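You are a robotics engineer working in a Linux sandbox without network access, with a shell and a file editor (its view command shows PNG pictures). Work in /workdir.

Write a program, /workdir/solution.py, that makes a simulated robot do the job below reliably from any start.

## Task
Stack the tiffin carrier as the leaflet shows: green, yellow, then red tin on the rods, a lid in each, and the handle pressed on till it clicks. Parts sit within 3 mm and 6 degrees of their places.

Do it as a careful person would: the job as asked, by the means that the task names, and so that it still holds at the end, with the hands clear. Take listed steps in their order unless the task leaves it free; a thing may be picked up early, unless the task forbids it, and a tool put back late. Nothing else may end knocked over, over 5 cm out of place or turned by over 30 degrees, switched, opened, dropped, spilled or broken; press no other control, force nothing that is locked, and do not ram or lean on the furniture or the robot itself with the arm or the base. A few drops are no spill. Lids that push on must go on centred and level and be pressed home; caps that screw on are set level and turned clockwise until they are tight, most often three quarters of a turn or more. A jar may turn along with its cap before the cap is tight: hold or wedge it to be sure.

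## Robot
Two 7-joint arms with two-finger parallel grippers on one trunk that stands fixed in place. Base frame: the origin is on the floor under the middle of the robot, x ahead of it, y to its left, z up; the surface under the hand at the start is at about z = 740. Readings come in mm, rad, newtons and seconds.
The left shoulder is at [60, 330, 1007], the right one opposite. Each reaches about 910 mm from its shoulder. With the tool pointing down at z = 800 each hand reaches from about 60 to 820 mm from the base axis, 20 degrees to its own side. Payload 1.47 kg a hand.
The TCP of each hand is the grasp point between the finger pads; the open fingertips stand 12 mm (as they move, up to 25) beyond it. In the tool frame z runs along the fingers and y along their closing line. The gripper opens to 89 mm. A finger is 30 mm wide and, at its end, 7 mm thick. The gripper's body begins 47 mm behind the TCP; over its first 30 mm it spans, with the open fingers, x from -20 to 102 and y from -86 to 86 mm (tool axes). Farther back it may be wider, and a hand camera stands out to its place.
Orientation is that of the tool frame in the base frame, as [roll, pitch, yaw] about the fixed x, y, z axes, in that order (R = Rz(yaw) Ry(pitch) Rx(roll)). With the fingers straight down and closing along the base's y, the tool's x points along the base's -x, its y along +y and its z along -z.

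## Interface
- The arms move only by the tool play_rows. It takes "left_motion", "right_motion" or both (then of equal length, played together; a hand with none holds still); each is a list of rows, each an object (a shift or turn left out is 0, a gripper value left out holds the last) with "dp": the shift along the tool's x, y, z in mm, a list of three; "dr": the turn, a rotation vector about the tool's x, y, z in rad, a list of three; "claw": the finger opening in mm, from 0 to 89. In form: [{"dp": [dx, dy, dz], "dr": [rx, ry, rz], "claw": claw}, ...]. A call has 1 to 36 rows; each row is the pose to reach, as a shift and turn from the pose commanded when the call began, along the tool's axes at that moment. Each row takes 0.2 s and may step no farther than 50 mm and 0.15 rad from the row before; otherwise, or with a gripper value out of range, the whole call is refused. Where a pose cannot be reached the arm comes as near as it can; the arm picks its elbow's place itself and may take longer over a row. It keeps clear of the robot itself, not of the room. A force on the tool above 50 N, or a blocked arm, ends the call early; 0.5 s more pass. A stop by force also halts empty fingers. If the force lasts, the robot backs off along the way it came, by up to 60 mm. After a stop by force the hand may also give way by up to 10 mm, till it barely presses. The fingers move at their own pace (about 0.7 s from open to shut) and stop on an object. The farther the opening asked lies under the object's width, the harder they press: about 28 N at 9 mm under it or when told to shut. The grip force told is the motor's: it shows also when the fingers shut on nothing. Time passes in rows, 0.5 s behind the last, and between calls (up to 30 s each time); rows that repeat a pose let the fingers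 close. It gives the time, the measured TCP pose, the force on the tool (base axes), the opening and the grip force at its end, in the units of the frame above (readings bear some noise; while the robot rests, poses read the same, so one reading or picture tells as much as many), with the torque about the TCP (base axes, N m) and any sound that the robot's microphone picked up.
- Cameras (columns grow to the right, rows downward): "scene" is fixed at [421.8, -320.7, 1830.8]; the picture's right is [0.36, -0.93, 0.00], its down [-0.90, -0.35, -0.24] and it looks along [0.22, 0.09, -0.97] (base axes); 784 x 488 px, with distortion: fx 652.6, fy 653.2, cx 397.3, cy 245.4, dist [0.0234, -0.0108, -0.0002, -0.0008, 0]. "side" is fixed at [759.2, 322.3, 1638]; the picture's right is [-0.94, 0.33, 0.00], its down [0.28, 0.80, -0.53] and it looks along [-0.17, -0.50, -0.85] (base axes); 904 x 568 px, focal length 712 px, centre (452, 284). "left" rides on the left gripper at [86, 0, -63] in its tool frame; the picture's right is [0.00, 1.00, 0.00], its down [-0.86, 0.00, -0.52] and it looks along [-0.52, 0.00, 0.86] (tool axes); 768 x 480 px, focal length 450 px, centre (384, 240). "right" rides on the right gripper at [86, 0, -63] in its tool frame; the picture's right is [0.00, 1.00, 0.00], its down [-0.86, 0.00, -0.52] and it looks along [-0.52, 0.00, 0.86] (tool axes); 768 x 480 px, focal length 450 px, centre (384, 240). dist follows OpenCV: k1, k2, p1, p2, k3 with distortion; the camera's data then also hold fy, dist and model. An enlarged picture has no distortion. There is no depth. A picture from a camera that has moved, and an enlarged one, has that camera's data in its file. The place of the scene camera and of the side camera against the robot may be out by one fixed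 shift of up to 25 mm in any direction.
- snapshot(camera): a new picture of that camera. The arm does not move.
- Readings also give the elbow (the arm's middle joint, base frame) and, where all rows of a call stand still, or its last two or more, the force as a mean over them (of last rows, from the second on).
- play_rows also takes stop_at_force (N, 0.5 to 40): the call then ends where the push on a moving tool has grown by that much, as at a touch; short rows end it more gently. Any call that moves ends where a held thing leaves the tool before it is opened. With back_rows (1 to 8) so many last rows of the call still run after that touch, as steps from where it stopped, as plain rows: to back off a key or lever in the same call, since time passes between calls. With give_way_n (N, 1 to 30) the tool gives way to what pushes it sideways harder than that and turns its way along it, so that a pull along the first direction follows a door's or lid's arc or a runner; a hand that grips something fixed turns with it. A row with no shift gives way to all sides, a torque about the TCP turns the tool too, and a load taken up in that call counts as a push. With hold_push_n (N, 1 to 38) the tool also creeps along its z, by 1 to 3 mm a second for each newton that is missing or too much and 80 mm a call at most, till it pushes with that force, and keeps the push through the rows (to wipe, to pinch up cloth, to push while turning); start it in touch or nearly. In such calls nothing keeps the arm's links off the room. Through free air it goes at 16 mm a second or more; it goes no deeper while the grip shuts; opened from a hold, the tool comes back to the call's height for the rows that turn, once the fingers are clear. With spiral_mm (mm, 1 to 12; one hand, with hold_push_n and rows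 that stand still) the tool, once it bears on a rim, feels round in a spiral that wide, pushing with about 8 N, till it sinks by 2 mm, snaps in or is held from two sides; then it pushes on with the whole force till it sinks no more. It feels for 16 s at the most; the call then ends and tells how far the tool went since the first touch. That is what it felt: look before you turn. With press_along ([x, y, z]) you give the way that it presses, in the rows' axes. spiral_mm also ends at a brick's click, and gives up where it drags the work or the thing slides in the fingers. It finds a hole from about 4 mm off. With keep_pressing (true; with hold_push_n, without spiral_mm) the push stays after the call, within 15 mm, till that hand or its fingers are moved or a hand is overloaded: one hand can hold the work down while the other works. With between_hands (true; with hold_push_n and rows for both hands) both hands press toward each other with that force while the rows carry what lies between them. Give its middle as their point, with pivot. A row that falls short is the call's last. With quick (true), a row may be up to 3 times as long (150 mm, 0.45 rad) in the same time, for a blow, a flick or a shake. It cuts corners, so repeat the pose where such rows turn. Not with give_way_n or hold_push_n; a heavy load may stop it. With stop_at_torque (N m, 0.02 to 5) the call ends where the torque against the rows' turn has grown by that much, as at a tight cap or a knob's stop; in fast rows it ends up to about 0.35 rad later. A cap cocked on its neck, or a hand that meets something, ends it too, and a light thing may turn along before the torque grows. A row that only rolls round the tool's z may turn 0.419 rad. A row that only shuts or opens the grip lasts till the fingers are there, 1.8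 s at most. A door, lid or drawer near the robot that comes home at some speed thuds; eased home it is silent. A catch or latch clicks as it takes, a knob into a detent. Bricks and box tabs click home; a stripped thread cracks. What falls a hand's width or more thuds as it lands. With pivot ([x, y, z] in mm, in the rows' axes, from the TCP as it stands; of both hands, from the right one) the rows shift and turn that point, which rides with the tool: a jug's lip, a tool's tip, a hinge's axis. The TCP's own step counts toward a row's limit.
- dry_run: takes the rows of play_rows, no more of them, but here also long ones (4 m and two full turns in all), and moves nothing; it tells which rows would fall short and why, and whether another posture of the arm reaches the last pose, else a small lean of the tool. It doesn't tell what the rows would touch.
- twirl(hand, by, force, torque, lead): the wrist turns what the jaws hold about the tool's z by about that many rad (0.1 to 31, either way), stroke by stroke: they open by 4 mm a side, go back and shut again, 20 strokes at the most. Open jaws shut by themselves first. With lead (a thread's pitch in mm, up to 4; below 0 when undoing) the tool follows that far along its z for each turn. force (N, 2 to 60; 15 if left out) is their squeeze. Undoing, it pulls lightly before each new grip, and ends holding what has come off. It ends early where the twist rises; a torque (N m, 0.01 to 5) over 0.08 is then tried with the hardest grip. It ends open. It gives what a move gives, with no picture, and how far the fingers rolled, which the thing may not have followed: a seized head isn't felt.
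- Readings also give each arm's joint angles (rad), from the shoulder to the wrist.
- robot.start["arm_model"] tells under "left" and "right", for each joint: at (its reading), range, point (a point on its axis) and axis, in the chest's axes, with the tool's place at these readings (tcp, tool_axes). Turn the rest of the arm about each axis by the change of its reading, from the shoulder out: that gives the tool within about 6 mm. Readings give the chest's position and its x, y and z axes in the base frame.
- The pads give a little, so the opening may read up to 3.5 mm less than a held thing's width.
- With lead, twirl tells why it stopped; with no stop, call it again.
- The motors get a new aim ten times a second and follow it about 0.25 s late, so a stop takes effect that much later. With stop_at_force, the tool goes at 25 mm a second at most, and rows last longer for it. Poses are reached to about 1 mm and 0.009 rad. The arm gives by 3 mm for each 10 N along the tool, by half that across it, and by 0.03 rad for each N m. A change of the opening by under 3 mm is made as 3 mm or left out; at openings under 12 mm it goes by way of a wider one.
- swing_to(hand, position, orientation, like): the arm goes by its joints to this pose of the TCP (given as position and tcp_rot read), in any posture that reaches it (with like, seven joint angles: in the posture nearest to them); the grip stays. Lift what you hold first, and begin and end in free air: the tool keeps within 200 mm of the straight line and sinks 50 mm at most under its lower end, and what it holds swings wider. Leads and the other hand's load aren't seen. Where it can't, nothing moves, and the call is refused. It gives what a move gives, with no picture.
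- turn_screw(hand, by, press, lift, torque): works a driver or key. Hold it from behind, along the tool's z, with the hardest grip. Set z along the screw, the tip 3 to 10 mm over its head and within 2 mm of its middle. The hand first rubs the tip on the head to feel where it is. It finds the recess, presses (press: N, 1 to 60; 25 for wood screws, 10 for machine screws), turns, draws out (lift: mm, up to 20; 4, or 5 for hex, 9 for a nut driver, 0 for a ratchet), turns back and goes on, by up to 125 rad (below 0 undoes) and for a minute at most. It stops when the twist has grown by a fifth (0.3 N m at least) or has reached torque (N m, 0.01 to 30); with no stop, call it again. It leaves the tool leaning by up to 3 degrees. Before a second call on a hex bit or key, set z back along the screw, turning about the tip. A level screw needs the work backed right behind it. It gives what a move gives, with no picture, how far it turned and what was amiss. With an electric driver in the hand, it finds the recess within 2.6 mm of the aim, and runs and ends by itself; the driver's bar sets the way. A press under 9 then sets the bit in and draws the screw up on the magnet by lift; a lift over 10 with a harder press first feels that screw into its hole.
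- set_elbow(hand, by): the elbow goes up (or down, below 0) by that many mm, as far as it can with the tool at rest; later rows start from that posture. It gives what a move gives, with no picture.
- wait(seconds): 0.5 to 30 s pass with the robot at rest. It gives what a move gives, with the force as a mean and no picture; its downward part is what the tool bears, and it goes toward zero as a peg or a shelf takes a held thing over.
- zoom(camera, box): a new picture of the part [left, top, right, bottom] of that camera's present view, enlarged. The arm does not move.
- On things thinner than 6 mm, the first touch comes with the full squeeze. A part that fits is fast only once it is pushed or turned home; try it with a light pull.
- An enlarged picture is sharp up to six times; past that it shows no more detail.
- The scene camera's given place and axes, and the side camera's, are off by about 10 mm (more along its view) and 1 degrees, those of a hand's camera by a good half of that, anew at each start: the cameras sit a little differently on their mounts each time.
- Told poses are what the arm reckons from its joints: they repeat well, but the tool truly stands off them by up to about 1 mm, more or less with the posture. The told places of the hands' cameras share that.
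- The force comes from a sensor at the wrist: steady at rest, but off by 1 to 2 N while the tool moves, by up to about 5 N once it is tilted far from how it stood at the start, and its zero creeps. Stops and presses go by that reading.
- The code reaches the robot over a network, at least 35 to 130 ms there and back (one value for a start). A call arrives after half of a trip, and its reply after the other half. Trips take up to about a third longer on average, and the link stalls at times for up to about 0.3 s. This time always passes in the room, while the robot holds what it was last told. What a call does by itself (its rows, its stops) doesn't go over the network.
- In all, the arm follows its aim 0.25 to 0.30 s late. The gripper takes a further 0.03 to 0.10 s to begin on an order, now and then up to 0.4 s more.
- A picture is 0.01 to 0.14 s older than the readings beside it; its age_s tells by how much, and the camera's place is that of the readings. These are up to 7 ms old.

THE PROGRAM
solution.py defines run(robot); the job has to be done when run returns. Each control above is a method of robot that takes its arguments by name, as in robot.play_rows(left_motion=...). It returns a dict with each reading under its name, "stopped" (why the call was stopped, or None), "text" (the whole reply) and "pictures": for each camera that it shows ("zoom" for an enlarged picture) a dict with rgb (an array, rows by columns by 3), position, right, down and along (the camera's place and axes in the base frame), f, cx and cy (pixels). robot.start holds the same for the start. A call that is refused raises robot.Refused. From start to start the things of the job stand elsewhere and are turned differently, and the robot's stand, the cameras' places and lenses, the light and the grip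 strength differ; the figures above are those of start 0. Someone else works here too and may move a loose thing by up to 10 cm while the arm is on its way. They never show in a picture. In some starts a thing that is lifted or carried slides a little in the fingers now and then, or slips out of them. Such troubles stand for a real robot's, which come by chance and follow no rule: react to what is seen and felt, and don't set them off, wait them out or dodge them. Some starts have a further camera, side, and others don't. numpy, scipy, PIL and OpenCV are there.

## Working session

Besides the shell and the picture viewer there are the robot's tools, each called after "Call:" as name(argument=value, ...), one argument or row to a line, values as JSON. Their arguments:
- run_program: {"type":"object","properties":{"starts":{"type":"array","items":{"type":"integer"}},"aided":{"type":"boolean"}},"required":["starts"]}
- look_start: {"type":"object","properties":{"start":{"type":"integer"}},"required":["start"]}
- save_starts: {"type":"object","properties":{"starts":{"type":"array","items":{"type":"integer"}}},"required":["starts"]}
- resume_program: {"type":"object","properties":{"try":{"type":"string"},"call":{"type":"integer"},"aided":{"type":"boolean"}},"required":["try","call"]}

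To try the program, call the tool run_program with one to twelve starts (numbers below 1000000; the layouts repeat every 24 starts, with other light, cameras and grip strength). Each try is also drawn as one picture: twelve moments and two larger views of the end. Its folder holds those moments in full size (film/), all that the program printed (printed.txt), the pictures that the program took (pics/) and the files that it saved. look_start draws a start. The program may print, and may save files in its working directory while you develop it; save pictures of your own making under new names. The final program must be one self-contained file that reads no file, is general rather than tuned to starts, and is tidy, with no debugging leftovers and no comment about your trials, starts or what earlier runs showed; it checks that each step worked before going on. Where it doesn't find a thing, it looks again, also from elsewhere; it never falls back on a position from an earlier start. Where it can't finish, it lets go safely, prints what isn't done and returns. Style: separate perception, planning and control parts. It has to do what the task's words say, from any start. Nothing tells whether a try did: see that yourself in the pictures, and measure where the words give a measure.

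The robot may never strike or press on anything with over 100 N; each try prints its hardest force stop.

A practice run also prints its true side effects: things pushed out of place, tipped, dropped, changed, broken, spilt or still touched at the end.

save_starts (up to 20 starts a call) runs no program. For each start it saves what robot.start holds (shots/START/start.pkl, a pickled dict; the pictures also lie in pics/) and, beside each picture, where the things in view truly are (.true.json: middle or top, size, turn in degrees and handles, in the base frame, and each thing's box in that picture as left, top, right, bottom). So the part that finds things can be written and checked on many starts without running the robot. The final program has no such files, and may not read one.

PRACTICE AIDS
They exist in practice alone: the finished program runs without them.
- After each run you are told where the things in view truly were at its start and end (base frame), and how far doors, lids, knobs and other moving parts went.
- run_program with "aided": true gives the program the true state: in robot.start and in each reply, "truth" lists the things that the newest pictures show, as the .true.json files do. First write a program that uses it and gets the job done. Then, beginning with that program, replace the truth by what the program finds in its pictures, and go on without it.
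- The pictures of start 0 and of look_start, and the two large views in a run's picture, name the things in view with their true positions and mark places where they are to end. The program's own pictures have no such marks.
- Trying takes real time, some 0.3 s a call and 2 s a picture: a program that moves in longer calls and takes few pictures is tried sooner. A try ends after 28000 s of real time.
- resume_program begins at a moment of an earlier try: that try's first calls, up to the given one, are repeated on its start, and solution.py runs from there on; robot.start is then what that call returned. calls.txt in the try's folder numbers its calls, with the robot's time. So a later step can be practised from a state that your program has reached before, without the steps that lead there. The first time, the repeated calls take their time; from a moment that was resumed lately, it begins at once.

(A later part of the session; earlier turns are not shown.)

Call:
run_program(
  starts=[5,6,9,11,16,20,22,23],
  aided=true,
)

```text
start 5: the program ran to its end; ended at 951 s after 435 calls; force stops 0; side effects: tin green was dropped, not set down; tiffin handle was dropped, not set down; picture: runs/020_start5/film.png
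truly, at the start (base frame, mm): tiffin frame middle [609.0, -75.0, 827.0], turned -171.0 degrees; green tin middle [538.0, -253.0, 764.0], turned -16.0 degrees; tin lid middle [737.0, 300.0, 748.0], turned 2.0 degrees; yellow tin middle [460.0, 164.0, 764.0], turned -158.0 degrees; tin lid middle [803.0, -394.0, 748.0], turned 176.0 degrees; red tin middle [638.0, -534.0, 764.0], turned -144.0 degrees; tin lid middle [731.0, 78.0, 748.0], turned 168.0 degrees; tiffin handle middle [744.0, -110.0, 764.0], turned -105.0 degrees
truly, at the end (base frame, mm): tiffin frame middle [613.0, -67.0, 827.0], turned -170.0 degrees; green tin middle [613.0, -66.0, 769.0], turned 10.0 degrees; tin lid middle [613.0, -69.0, 886.0], turned -45.0 degrees; yellow tin middle [612.0, -67.0, 819.0], turned -170.0 degrees; tin lid middle [614.0, -66.0, 786.0], turned -145.0 degrees; red tin middle [613.0, -68.0, 869.0], turned -170.0 degrees; tin lid middle [612.0, -67.0, 836.0], turned 162.0 degrees; tiffin handle middle [613.0, -67.0, 920.0], turned -170.0 degrees
Trying again, since it was let fall.
The drop: green tin 0 [([60, -100, 24], -45, 0)]
Trying again, since it was let fall.
The drop: green tin 0 [([-2, -15, 29], -5, 0)]
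Trying again, since the yellow tin has moved.
Trying again, since it was let fall.
The drop: lid 5 [([-2, 5, 155], -36, 15)]
Trying again, since it was let fall.
The drop: handle 6 [([-5, -88, 24], -179, 0)]
Trying again, since it was let fall.
The drop: handle 6 [([-54, -89, 10], 128, 96)]
Trying again, since it was let fall.
The drop: handle 6 [([-16, -26, 179], -178, 0)]
The carrier is stacked and its handle has clicked.
END clock 951.0 looks 98 cpu 109

start 6: the program ran to its end; ended at 517 s after 232 calls; force stops 0; side effects: none; picture: runs/020_start6/film.png
truly, at the start (base frame, mm): tiffin frame middle [679.0, -81.0, 827.0], turned -150.0 degrees; green tin middle [549.0, -287.0, 764.0], turned -63.0 degrees; tin lid middle [723.0, 291.0, 748.0], turned -7.0 degrees; yellow tin middle [531.0, 95.0, 764.0], turned -4.0 degrees; tin lid middle [753.0, -283.0, 748.0], turned 0.0 degrees; red tin middle [721.0, -503.0, 764.0], turned -12.0 degrees; tin lid middle [681.0, 76.0, 748.0], turned -93.0 degrees; tiffin handle middle [422.0, -90.0, 750.0], turned -55.0 degrees
truly, at the end (base frame, mm): tiffin frame middle [679.0, -80.0, 827.0], turned -150.0 degrees; green tin middle [680.0, -81.0, 769.0], turned 30.0 degrees; tin lid middle [680.0, -79.0, 886.0], turned -55.0 degrees; yellow tin middle [680.0, -80.0, 819.0], turned 29.0 degrees; tin lid middle [681.0, -81.0, 786.0], turned -31.0 degrees; red tin middle [680.0, -79.0, 869.0], turned 30.0 degrees; tin lid middle [680.0, -80.0, 836.0], turned -109.0 degrees; tiffin handle middle [679.0, -80.0, 920.0], turned 30.0 degrees
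Trying again, since the lid has moved.
The carrier is stacked and its handle has clicked.
END clock 516.5 looks 52 cpu 47

start 9: the program ran to its end; ended at 1094 s after 428 calls; force stops 0; side effects: tin lid was dropped, not set down; tin lid was dropped, not set down; picture: runs/020_start9/film.png
truly, at the start (base frame, mm): tiffin frame middle [631.0, -105.0, 827.0], turned -89.0 degrees; green tin middle [432.0, -213.0, 764.0], turned -66.0 degrees; tin lid middle [630.0, 272.0, 748.0], turned -129.0 degrees; yellow tin middle [431.0, -34.0, 764.0], turned -177.0 degrees; tin lid middle [717.0, -267.0, 748.0], turned -62.0 degrees; red tin middle [758.0, -529.0, 764.0], turned 9.0 degrees; tin lid middle [718.0, 63.0, 748.0], turned 144.0 degrees; tiffin handle middle [611.0, -406.0, 750.0], turned 17.0 degrees
truly, at the end (base frame, mm): 
Trying again, since the fingers missed the lid.
Trying again, since it was let fall.
The drop: lid 1 [([-13, 39, 54], -46, 145)]
Trying again, since it was let fall.
The drop: lid 1 [([-11, 40, 54], -46, 145), ([-140, -45, 7], 35, 180)]
Trying again, since the lid met something above its place.
Trying again, since the lid met something above its place.
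Trying again, since it was let fall.
The drop: lid 1 []
Trying again, since the frame isn't to be seen.
Trying again, since the lid met something above its place.
Not done: put on the lid, put on the yellow tin, put on the lid, put on the red tin, put on the lid, put on the handle, press the handle till it clicks.
END clock 1093.5 looks 127 cpu 287

start 11: the program ran to its end; ended at 490 s after 222 calls; force stops 0; side effects: none; picture: runs/020_start11/film.png
truly, at the start (base frame, mm): tiffin frame middle [526.0, -178.0, 827.0], turned -4.0 degrees; green tin middle [515.0, -401.0, 764.0], turned -96.0 degrees; tin lid middle [748.0, 159.0, 748.0], turned -7.0 degrees; yellow tin middle [576.0, 29.0, 764.0], turned 58.0 degrees; tin lid middle [689.0, -412.0, 748.0], turned 175.0 degrees; red tin middle [729.0, -577.0, 764.0], turned 179.0 degrees; tin lid middle [742.0, -13.0, 748.0], turned -105.0 degrees; tiffin handle middle [727.0, -173.0, 750.0], turned 82.0 degrees
truly, at the end (base frame, mm): tiffin frame middle [527.0, -178.0, 827.0], turned -5.0 degrees; green tin middle [528.0, -178.0, 769.0], turned -5.0 degrees; tin lid middle [528.0, -176.0, 886.0], turned -14.0 degrees; yellow tin middle [527.0, -177.0, 819.0], turned -5.0 degrees; tin lid middle [528.0, -178.0, 786.0], turned -161.0 degrees; red tin middle [528.0, -177.0, 869.0], turned 175.0 degrees; tin lid middle [526.0, -176.0, 836.0], turned -110.0 degrees; tiffin handle middle [527.0, -178.0, 920.0], turned 175.0 degrees
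The carrier is stacked and its handle has clicked.
END clock 490.2 looks 48 cpu 38

start 16: the program ran to its end; ended at 551 s after 261 calls; force stops 0; side effects: none; picture: runs/020_start16/film.png
truly, at the start (base frame, mm): tiffin frame middle [524.0, -114.0, 827.0], turned -164.0 degrees; green tin middle [467.0, -310.0, 764.0], turned 11.0 degrees; tin lid middle [486.0, 246.0, 748.0], turned 13.0 degrees; yellow tin middle [603.0, 57.0, 764.0], turned -27.0 degrees; tin lid middle [695.0, -301.0, 748.0], turned -179.0 degrees; red tin middle [566.0, -531.0, 764.0], turned -135.0 degrees; tin lid middle [784.0, 196.0, 748.0], turned 128.0 degrees; tiffin handle middle [714.0, -116.0, 764.0], turned -122.0 degrees
truly, at the end (base frame, mm): tiffin frame middle [524.0, -114.0, 827.0], turned -163.0 degrees; green tin middle [525.0, -114.0, 769.0], turned 18.0 degrees; tin lid middle [525.0, -114.0, 836.0], turned -50.0 degrees; yellow tin middle [525.0, -114.0, 819.0], turned 17.0 degrees; tin lid middle [525.0, -113.0, 786.0], turned -132.0 degrees; red tin middle [525.0, -114.0, 869.0], turned -162.0 degrees; tin lid middle [526.0, -114.0, 886.0], turned 59.0 degrees; tiffin handle middle [524.0, -114.0, 920.0], turned -163.0 degrees
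Trying again, since the part left the fingers.
Trying again, since the red tin has moved.
Trying again, since it was let fall.
The drop: handle 6 [([5, -27, 179], -186, 0)]
The carrier is stacked and its handle has clicked.
END clock 550.8 looks 59 cpu 59

start 20: the program ran to its end; ended at 1175 s after 413 calls; force stops 0; side effects: tin yellow was dropped, not set down; picture: runs/020_start20/film.png
truly, at the start (base frame, mm): tiffin frame middle [529.0, -12.0, 827.0], turned -171.0 degrees; green tin middle [566.0, -222.0, 764.0], turned 150.0 degrees; tin lid middle [614.0, 313.0, 748.0], turned -87.0 degrees; yellow tin middle [560.0, 157.0, 764.0], turned -9.0 degrees; tin lid middle [737.0, -225.0, 748.0], turned -70.0 degrees; red tin middle [616.0, -393.0, 764.0], turned 163.0 degrees; tin lid middle [749.0, 188.0, 748.0], turned -85.0 degrees; tiffin handle middle [740.0, 26.0, 750.0], turned -103.0 degrees
truly, at the end (base frame, mm): tiffin frame middle [530.0, -12.0, 827.0], turned -171.0 degrees; green tin middle [530.0, -12.0, 769.0], turned -170.0 degrees; tin lid middle [614.0, 313.0, 748.0], turned -87.0 degrees; yellow tin middle [561.0, -98.0, 791.0], turned 2.0 degrees; tin lid middle [530.0, -10.0, 786.0], turned -60.0 degrees; red tin middle [616.0, -393.0, 764.0], turned 163.0 degrees; tin lid middle [749.0, 188.0, 748.0], turned -85.0 degrees; tiffin handle middle [740.0, 26.0, 750.0], turned -103.0 degrees
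Trying again, since it was let fall.
The drop: yellow tin 2 [([-225, 261, 23], 138, 0)]
Trying again, since it was let fall.
The drop: yellow tin 2 [([16, -91, 50], -7, 41)]
Trying again, since no yellow tin is to be found.
Trying again, since no yellow tin is to be found.
Trying again, since no yellow tin is to be found.
Trying again, since no yellow tin is to be found.
Trying again, since no yellow tin is to be found.
Trying again, since no yellow tin is to be found.
Trying again, since no yellow tin is to be found.
Not done: put on the yellow tin, put on the lid, put on the red tin, put on the lid, put on the handle, press the handle till it clicks.
END clock 1175.2 looks 126 cpu 335

start 22: the program ran to its end; ended at 600 s after 260 calls; force stops 0; side effects: none; picture: runs/020_start22/film.png
truly, at the start (base frame, mm): tiffin frame middle [516.0, -110.0, 827.0], turned -82.0 degrees; green tin middle [424.0, -304.0, 764.0], turned -161.0 degrees; tin lid middle [722.0, 268.0, 748.0], turned -166.0 degrees; yellow tin middle [529.0, 74.0, 764.0], turned -126.0 degrees; tin lid middle [618.0, -320.0, 748.0], turned -78.0 degrees; red tin middle [672.0, -557.0, 764.0], turned -172.0 degrees; tin lid middle [755.0, 106.0, 748.0], turned -81.0 degrees; tiffin handle middle [716.0, -78.0, 750.0], turned -121.0 degrees
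truly, at the end (base frame, mm): tiffin frame middle [515.0, -108.0, 827.0], turned -83.0 degrees; green tin middle [515.0, -108.0, 769.0], turned -82.0 degrees; tin lid middle [516.0, -107.0, 886.0], turned 123.0 degrees; yellow tin middle [515.0, -108.0, 819.0], turned -82.0 degrees; tin lid middle [516.0, -108.0, 786.0], turned -10.0 degrees; red tin middle [516.0, -108.0, 869.0], turned -82.0 degrees; tin lid middle [516.0, -107.0, 836.0], turned -125.0 degrees; tiffin handle middle [515.0, -108.0, 920.0], turned -83.0 degrees
Trying again, since the lid has moved.
Trying again, since it was let fall.
The drop: lid 5 [([1, -2, 145], 205, 0)]
Trying again, since it was let fall.
The drop: handle 6 [([-9, 23, 178], 3, 0)]
The carrier is stacked and its handle has clicked.
END clock 600.4 looks 57 cpu 77

start 23: the program ran to its end; ended at 577 s after 261 calls; force stops 0; side effects: none; picture: runs/020_start23/film.png
truly, at the start (base frame, mm): tiffin frame middle [644.0, -124.0, 827.0], turned -87.0 degrees; green tin middle [434.0, -291.0, 764.0], turned -59.0 degrees; tin lid middle [781.0, 286.0, 748.0], turned -62.0 degrees; yellow tin middle [521.0, 60.0, 764.0], turned -102.0 degrees; tin lid middle [694.0, -347.0, 748.0], turned -87.0 degrees; red tin middle [623.0, -484.0, 764.0], turned -1.0 degrees; tin lid middle [666.0, 62.0, 748.0], turned -76.0 degrees; tiffin handle middle [817.0, -170.0, 750.0], turned 25.0 degrees
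truly, at the end (base frame, mm): tiffin frame middle [643.0, -124.0, 827.0], turned -87.0 degrees; green tin middle [644.0, -123.0, 769.0], turned 93.0 degrees; tin lid middle [643.0, -123.0, 886.0], turned -123.0 degrees; yellow tin middle [642.0, -123.0, 819.0], turned -87.0 degrees; tin lid middle [644.0, -123.0, 786.0], turned -25.0 degrees; red tin middle [643.0, -124.0, 869.0], turned 94.0 degrees; tin lid middle [642.0, -123.0, 836.0], turned -22.0 degrees; tiffin handle middle [643.0, -124.0, 920.0], turned 93.0 degrees
Trying again, since it was let fall.
The drop: lid 1 [([5, -7, 56], 57, 25)]
Trying again, since the lid has moved.
Trying again, since the lid has moved.
Trying again, since it was let fall.
The drop: lid 3 [([-12, -31, 111], 49, 0)]
Trying again, since it was let fall.
The drop: lid 5 [([0, 0, 146], -36, 0)]
Trying again, since it was let fall.
The drop: handle 6 [([4, -13, 179], 179, 0)]
The carrier is stacked and its handle has clicked.
END clock 576.5 looks 59 cpu 63
```

```bash
cd /workdir && ls && wc -l src/*.py && cat src/0_head.py src/1_shapes.py
```

```text
__pycache__
an.py
corr0_right.pkl
ctl.py
det.pkl
dev.py
dev_solution.py
devlib.py
dims.py
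dims2.py
drops.sh
e1.py
ed.py
exp1.py
exp2.py
fmounts.pkl
grid.py
harness.py
inject.py
lg.sh
lib.py
mont.py
mounts.pkl
old_head.py
old_shapes.py
pics
pk.py
runs
shots
slides.py
solution.py
src
start0
sv.py
t_arm.py
t_cal.py
t_cal2.py
t_det.py
t_fing.py
t_mount.py
t_p3.py
t_plan.py
t_rand.py
t_show.py
t_stray.py
t_x.py
t_x2.py
t_x3.py
topdown.py
truthlib.py
  107 src/0_head.py
  240 src/1_shapes.py
  448 src/2_perception.py
  101 src/3a_arm.py
  240 src/3b_plan.py
  136 src/4_control.py
  232 src/5_job.py
 1504 total
"""Stacks a tiffin carrier: green, yellow and red tin on the rods, a lid in each, the handle on top.

Lengths are in mm, angles in rad and forces in N. A pose is a 4 x 4 matrix, in the base frame
unless it says otherwise. The file has these parts: geometry, shapes, perception, planning,
control, and the job, which ties them together.
"""
import itertools
from contextlib import suppress
from dataclasses import dataclass
from functools import lru_cache

import cv2
import numpy as np
from scipy.ndimage import maximum_filter
from scipy.optimize import least_squares
from scipy.sparse.csgraph import dijkstra
from scipy.spatial.transform import Rotation

# ========================================================================================= geometry

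X, Y, Z = np.eye(3)
DEGREE = np.pi / 180
DOWN = np.diag([1.0, -1.0, -1.0])


def turn(vector):
    """The rotation matrix of a rotation vector."""
    return cv2.Rodrigues(np.asarray(vector, float))[0]


def turn_vector(matrix):
    return Rotation.from_matrix(matrix[:3, :3]).as_rotvec()


def make_pose(position=(0, 0, 0), rotation=np.eye(3)):
    pose = np.eye(4)
    pose[:3, :3], pose[:3, 3] = rotation, position
    return pose


def inverse(pose):
    return make_pose(-pose[:3, :3].T @ pose[:3, 3], pose[:3, :3].T)


def apply(pose, points):
    return np.asarray(points, float) @ pose[:3, :3].T + pose[:3, 3]


def shifted(pose, shift):
    return make_pose(pose[:3, 3] + shift, pose[:3, :3])


def at_height(pose, height):
    return shifted(pose, Z * (height - pose[2, 3]))


def nudged(pose, step):
    """The pose after a shift (step[:3]) and a turn about its own origin (step[3:])."""
    return make_pose(pose[:3, 3] + step[:3], turn(step[3:]) @ pose[:3, :3])


def turned_about(pose, point, vector):
    return make_pose(point, turn(vector)) @ shifted(pose, -point)


def difference(pose, other):
    """The step that nudges other into pose."""
    return np.r_[pose[:3, 3] - other[:3, 3], turn_vector(pose[:3, :3] @ other[:3, :3].T)]


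def length(vector):
    return np.linalg.norm(vector, axis=-1)


def unit(vector):
    return vector / np.maximum(length(vector), 1e-9)[..., None]


def apart(pose, other):
    """How far two poses are from each other as seen from above."""
    return length(pose[:2, 3] - other[:2, 3])


def wrap(angle):
    return (angle + np.pi) % (2 * np.pi) - np.pi


def bearing(vector):
    return np.arctan2(vector[1], vector[0])


def heading(angle):
    return np.array([np.cos(angle), np.sin(angle), 0.0])


def tool_pose(position, yaw, lean=(0.0, 0.0)):
    """A tool that points down with its x along yaw, and then leans about the base's x and y."""
    return make_pose(position, turn([*lean, 0.0]) @ turn(Z * yaw) @ DOWN)


def yaw_and_lean(tool):
    """The inverse of tool_pose."""
    axis = np.array([tool[1, 2], -tool[0, 2], 0.0])
    lean = unit(axis) * np.arctan2(length(axis), -tool[2, 2])
    return bearing(turn(-lean) @ tool[:3, 0]), lean[:2]


# =========================================================================================== shapes
# Each part has its origin under its middle, its z up and its x along the line through the rods.

TABLE = 740.0
ROD_X, ROD_HEIGHT, BASE_RADIUS, BASE_HEIGHT = 63.6, 174.0, 55.3, 5.0
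RADIUS, TIN_HEIGHT, TIER, EAR_LOW, EAR_HIGH = 52.0, 48.2, 50.0, 29.8, 37.0
LID_HEIGHT, LID_PLUG, LID_FLOOR, KNOB_RADIUS = 16.8, 15.0, 2.0, 9.0
GRIP_HEIGHT, GRIP_RADIUS, BAR_HALF_WIDTH, LYING_ROLL = 40.0, 7.7, 11.7, 96 * DEGREE
SHARP, FAINT = 1.0, 0.3


def line(start, end, weight, count):
    """Samples of a straight edge: rows of point, direction and weight."""
    start, end = np.array(start, float), np.array(end, float)
    points = start + (end - start) * ((np.arange(count) + 0.5) / count)[:, None]
    return np.c_[points, np.tile(unit(end - start), (count, 1)), np.full(count, weight)]


def ring(centre, radius, weight, count, plane=(X, Y)):
    """Samples of a round edge."""
    angles = ((np.arange(count) + 0.5) * 2 * np.pi / count)[:, None]
    out = np.cos(angles) * plane[0] + np.sin(angles) * plane[1]
    forward = np.cos(angles) * plane[1] - np.sin(angles) * plane[0]
    return np.c_[np.array(centre) + radius * out, forward, np.full(count, weight)]


class Tube:
    """A cylinder from start to end, hollow where it has a bore."""

    def __init__(self, start, end, radius, bore=0.0):
        self.start, self.end = np.array(start, float), np.array(end, float)
        self.radius, self.bore = radius, bore
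        self.axis, self.height = unit(self.end - self.start), length(self.end - self.start)

    def hides(self, points, rays):
        """Which of the rays that leave the points run through this solid."""
        skin = 0.2
        along, speed = (points - self.start) @ self.axis, rays @ self.axis + 1e-9
        ends = np.array([skin - along, self.height - skin - along]) / speed
        offset = points - self.start - along[:, None] * self.axis
        drift = rays - speed[:, None] * self.axis
        square = (drift * drift).sum(1) + 1e-12
        middle = -(offset * drift).sum(1) / square
        miss = (offset * offset).sum(1) - middle ** 2 * square

        def inside(radius):
            half = np.sqrt(np.maximum(radius ** 2 - miss, 0) / square)
            enter = np.maximum(np.maximum(ends.min(0), middle - half), 0)
            return np.maximum(np.minimum(ends.max(0), middle + half) - enter, 0)

        return inside(self.radius - skin) - (inside(self.bore + skin) if self.bore else 0) > 0.01

    def distance(self, points):
        along = (points - self.start) @ self.axis
        out = length(points - self.start - along[:, None] * self.axis)
        return np.hypot(np.maximum(np.maximum(out - self.radius, self.bore - out), 0),
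                        np.maximum(np.maximum(-along, along - self.height), 0))

    def moved(self, pose):
        return Tube(*apply(pose, [self.start, self.end]), self.radius, self.bore)

    def outline(self, eye, weight, count):
        """Samples of the two straight edges that an eye sees along the sides."""
        side = eye - self.start - ((eye - self.start) @ self.axis) * self.axis
        angle = np.arccos(min(self.radius / max(length(side), 1e-6), 1.0))
        offsets = [self.radius * turn(self.axis * way) @ unit(side) for way in (angle, -angle)]
        return np.vstack([line(self.start + off, self.end + off, weight, count) for off in offsets])


class Block:
    """A box between two opposite corners."""

    def __init__(self, corner, opposite):
        self.low, self.high = np.minimum(corner, opposite), np.maximum(corner, opposite)

    def hides(self, points, rays):
        skin = 0.2
        planes = np.array([self.low + skin - points, self.high - skin - points]) / (rays + 1e-9)
        return planes.max(0).min(1) > np.maximum(planes.min(0).max(1), 0)

    def distance(self, points):
        return length(np.maximum(np.maximum(self.low - points, points - self.high), 0))

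    def moved(self, pose):
        return Block(*apply(pose, [self.low, self.high]))


class Shape:
    """A thing in its own frame: its solids, its edges, and the tubes whose outline shows."""

    def __init__(self, solids, edges=(), outlines=()):
        self.solids, self.outlines = list(solids), list(outlines)
        self.edges = np.vstack([np.empty((0, 7)), *edges])
        sides = [tube.outline(1000 * (X + Y), *how) for tube, *how in self.outlines]
        self.points = np.vstack([self.edges, *sides])[:, :3]

    def __add__(self, other):
        return Shape(self.solids + other.solids, [self.edges, other.edges],
                     self.outlines + other.outlines)

    def moved(self, pose):
        """The shape at a pose that is hardly turned."""
        edges = np.c_[apply(pose, self.edges[:, :3]), self.edges[:, 3:]]
        return Shape([solid.moved(pose) for solid in self.solids], [edges],
                     [(tube.moved(pose), *how) for tube, *how in self.outlines])

    def hides(self, points, eye):
        rays, hidden = unit(eye - points), np.zeros(len(points), bool)
        for solid in self.solids:
            hidden |= solid.hides(points, rays)
        return hidden

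    def edges_seen_from(self, eye):
        edges = np.vstack([self.edges] + [tube.outline(eye, *how) for tube, *how in self.outlines])
        return edges[~self.hides(edges[:, :3], eye)]

    def distance(self, points):
        return min(solid.distance(points).min(initial=np.inf) for solid in self.solids)


def upright_tube(x, low, high, radius, bore=0.0):
    return Tube((x, 0, low), (x, 0, high), radius, bore)


def tin_shape():
    bore, ear, hole = 49.8, 8.85, 4.0
    wall = upright_tube(0, 2.3, TIN_HEIGHT, RADIUS, bore)
    solids = [wall, upright_tube(0, 0, 3, bore + 0.5)]
    edges = [ring(wall.start, RADIUS, FAINT, 48), ring(wall.end, RADIUS, SHARP, 60),
             ring(wall.end, bore, SHARP, 60)]
    for x in (-ROD_X, ROD_X):
        eye = upright_tube(x, EAR_LOW, EAR_HIGH, ear, hole)
        solids += [eye, Block((0.82 * x, -4, eye.start[2]), (0.89 * x, 4, eye.end[2] + 0.3))]
        edges += [ring(eye.end, ear, SHARP, 24), ring(eye.end, hole, SHARP, 16),
                  ring(eye.start, ear, FAINT, 24)]
    return Shape(solids, edges, [(wall, FAINT, 10)])


def lid_shape():
    plug, bore = 48.3, 45.9
    knob = upright_tube(0, LID_FLOOR, 14.5, KNOB_RADIUS)
    flange = upright_tube(0, LID_PLUG, LID_HEIGHT, RADIUS, bore)
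    solids = [knob, flange, upright_tube(0, 0, LID_HEIGHT, plug, bore),
              upright_tube(0, 0, LID_FLOOR, plug)]
    edges = [ring(flange.end, RADIUS, SHARP, 60), ring(flange.end, bore, SHARP, 60),
             ring(flange.start, RADIUS, FAINT, 48), ring(0 * Z, plug, FAINT, 48),
             ring(knob.start, KNOB_RADIUS, SHARP, 30), ring(knob.end, KNOB_RADIUS, SHARP, 30)]
    return Shape(solids, edges, [(knob, SHARP, 6)])


def frame_shape():
    tab_x, tab_y, top = 71.5, 10.6, BASE_HEIGHT
    solids = [upright_tube(0, 0, top, BASE_RADIUS), Block((-tab_x, -tab_y, 0), (tab_x, tab_y, top))]
    edges = [ring(Z * top, BASE_RADIUS, SHARP, 60), ring(0 * Z, BASE_RADIUS, FAINT, 60)]
    outlines = []
    for end in (-1, 1):
        rod = upright_tube(end * ROD_X, top, ROD_HEIGHT - 3, 2.9)
        solids.append(rod)
        outlines.append((rod, FAINT, 36))
        edges += [ring(rod.end, rod.radius, SHARP, 20),
                  line((end * tab_x, -tab_y, top), (end * tab_x, tab_y, top), SHARP, 8)]
        edges += [line((end * BASE_RADIUS, y, top), (end * tab_x, y, top), SHARP, 6)
                  for y in (-tab_y, tab_y)]
    return Shape(solids, edges, outlines)


def handle_shape():
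    bar_x, bar_y, bar_z = 56.4, BAR_HALF_WIDTH, 5.0
    grip = Tube((-30, 0, GRIP_HEIGHT), (30, 0, GRIP_HEIGHT), GRIP_RADIUS)
    solids = [grip, Block((-bar_x, -bar_y, 0), (bar_x, bar_y, bar_z))]
    edges, outlines = [], [(grip, SHARP, 16)]
    for end in (-1, 1):
        bush = upright_tube(end * ROD_X, 0, 12, 9.0, 3.4)
        post = upright_tube(end * 42.4, bar_z, 30, 2.8)
        solids += [bush, post, Tube((end * 30, 0, GRIP_HEIGHT), (end * 42, 0, 38), 2.8)]
        outlines += [(bush, FAINT, 5), (post, SHARP, 6)]
        edges += [ring((end * 30, 0, GRIP_HEIGHT), GRIP_RADIUS, SHARP, 12, (Y, Z)),
                  ring(bush.start, bush.radius, FAINT, 20), ring(bush.end, bush.radius, SHARP, 20),
                  ring(bush.end, bush.bore, SHARP, 12)]
        edges += [line((-bar_x, end * bar_y, z), (bar_x, end * bar_y, z), SHARP, 16)
                  for z in (0, bar_z)]
    return Shape(solids, edges, outlines)


def fingertip_depth(gap):
    """How far the fingertips stand beyond the TCP: they swing on 55 mm links."""
    return np.sqrt(55 ** 2 - (gap / 2 - 9) ** 2) - 30


def fingers_shape(gap, margin=0.0):
    tip, inner, solids = fingertip_depth(gap), gap / 2, []
    for side in (-1, 1):
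        for half_width, thickness, front in ((16, 7, tip), (8, 14, tip - 9), (14, 26, tip - 41)):
            solids.append(Block((-half_width - margin, side * (inner - margin), -47),
                                (half_width + margin, side * (inner + thickness + margin),
                                 front + margin)))
    return Shape(solids)


def finger_edges(gap):
    """The edges of pads, plates and ribs that a hand's own camera sees of its fingers."""
    edges = [((11.6, 0.15, 0.9), (-14.4, 0.15, 0.9), 14), ((-15.2, 0.15, 2), (-15.2, 0.15, 18), 12),
             ((15.6, 2.7, 2.3), (15.6, 6.3, 2.3), 6), ((15.6, 7, 3), (15.6, 7, 11), 10),
             ((7.2, 11, 11), (7.2, 13.5, 11), 5), ((7.2, 14.1, 12), (7.2, 14.1, 28), 12)]
    return Shape([], [line(*(np.array(ends) * [1, side, -1] + [0, side * gap / 2, fingertip_depth(gap)]),
                           SHARP, count) for *ends, count in edges for side in (-1, 1)])


@lru_cache(maxsize=None)
def gripper_shape(gap):
    """Fingers, knuckles, housing, connector box, camera, its stalk and the last link."""
    knuckles = 52 + gap / 2
    return fingers_shape(gap) + Shape([
        Block((-14, -knuckles, -80), (14, knuckles, -28)), Block((-30, -53, -150), (30, 53, -47)),
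        Block((-56, -16, -122), (-30, 16, -80)), Block((72, -13, -102), (108, 13, -60)),
        Block((30, -7, -128), (80, 7, -88)), upright_tube(0, -150, -75, 38),
        upright_tube(0, -295, -150, 48)])


@dataclass
class Step:
    """A step of the leaflet: the part, and its heights on the frame as it engages and as it sits."""

    name: str
    entry: float
    seat: float


def leaflet_steps():
    for tier, colour in enumerate(("green", "yellow", "red")):
        foot = BASE_HEIGHT + tier * TIER
        yield Step(f"{colour} tin", ROD_HEIGHT - EAR_LOW, foot)
        yield Step("lid", foot + TIN_HEIGHT, foot + TIN_HEIGHT - LID_PLUG)
    yield Step("handle", ROD_HEIGHT, BASE_HEIGHT + 3 * TIER + 1.5)


STEPS = list(leaflet_steps())
SHAPES = {"tin": tin_shape(), "lid": lid_shape(), "handle": handle_shape(), "frame": frame_shape()}
```

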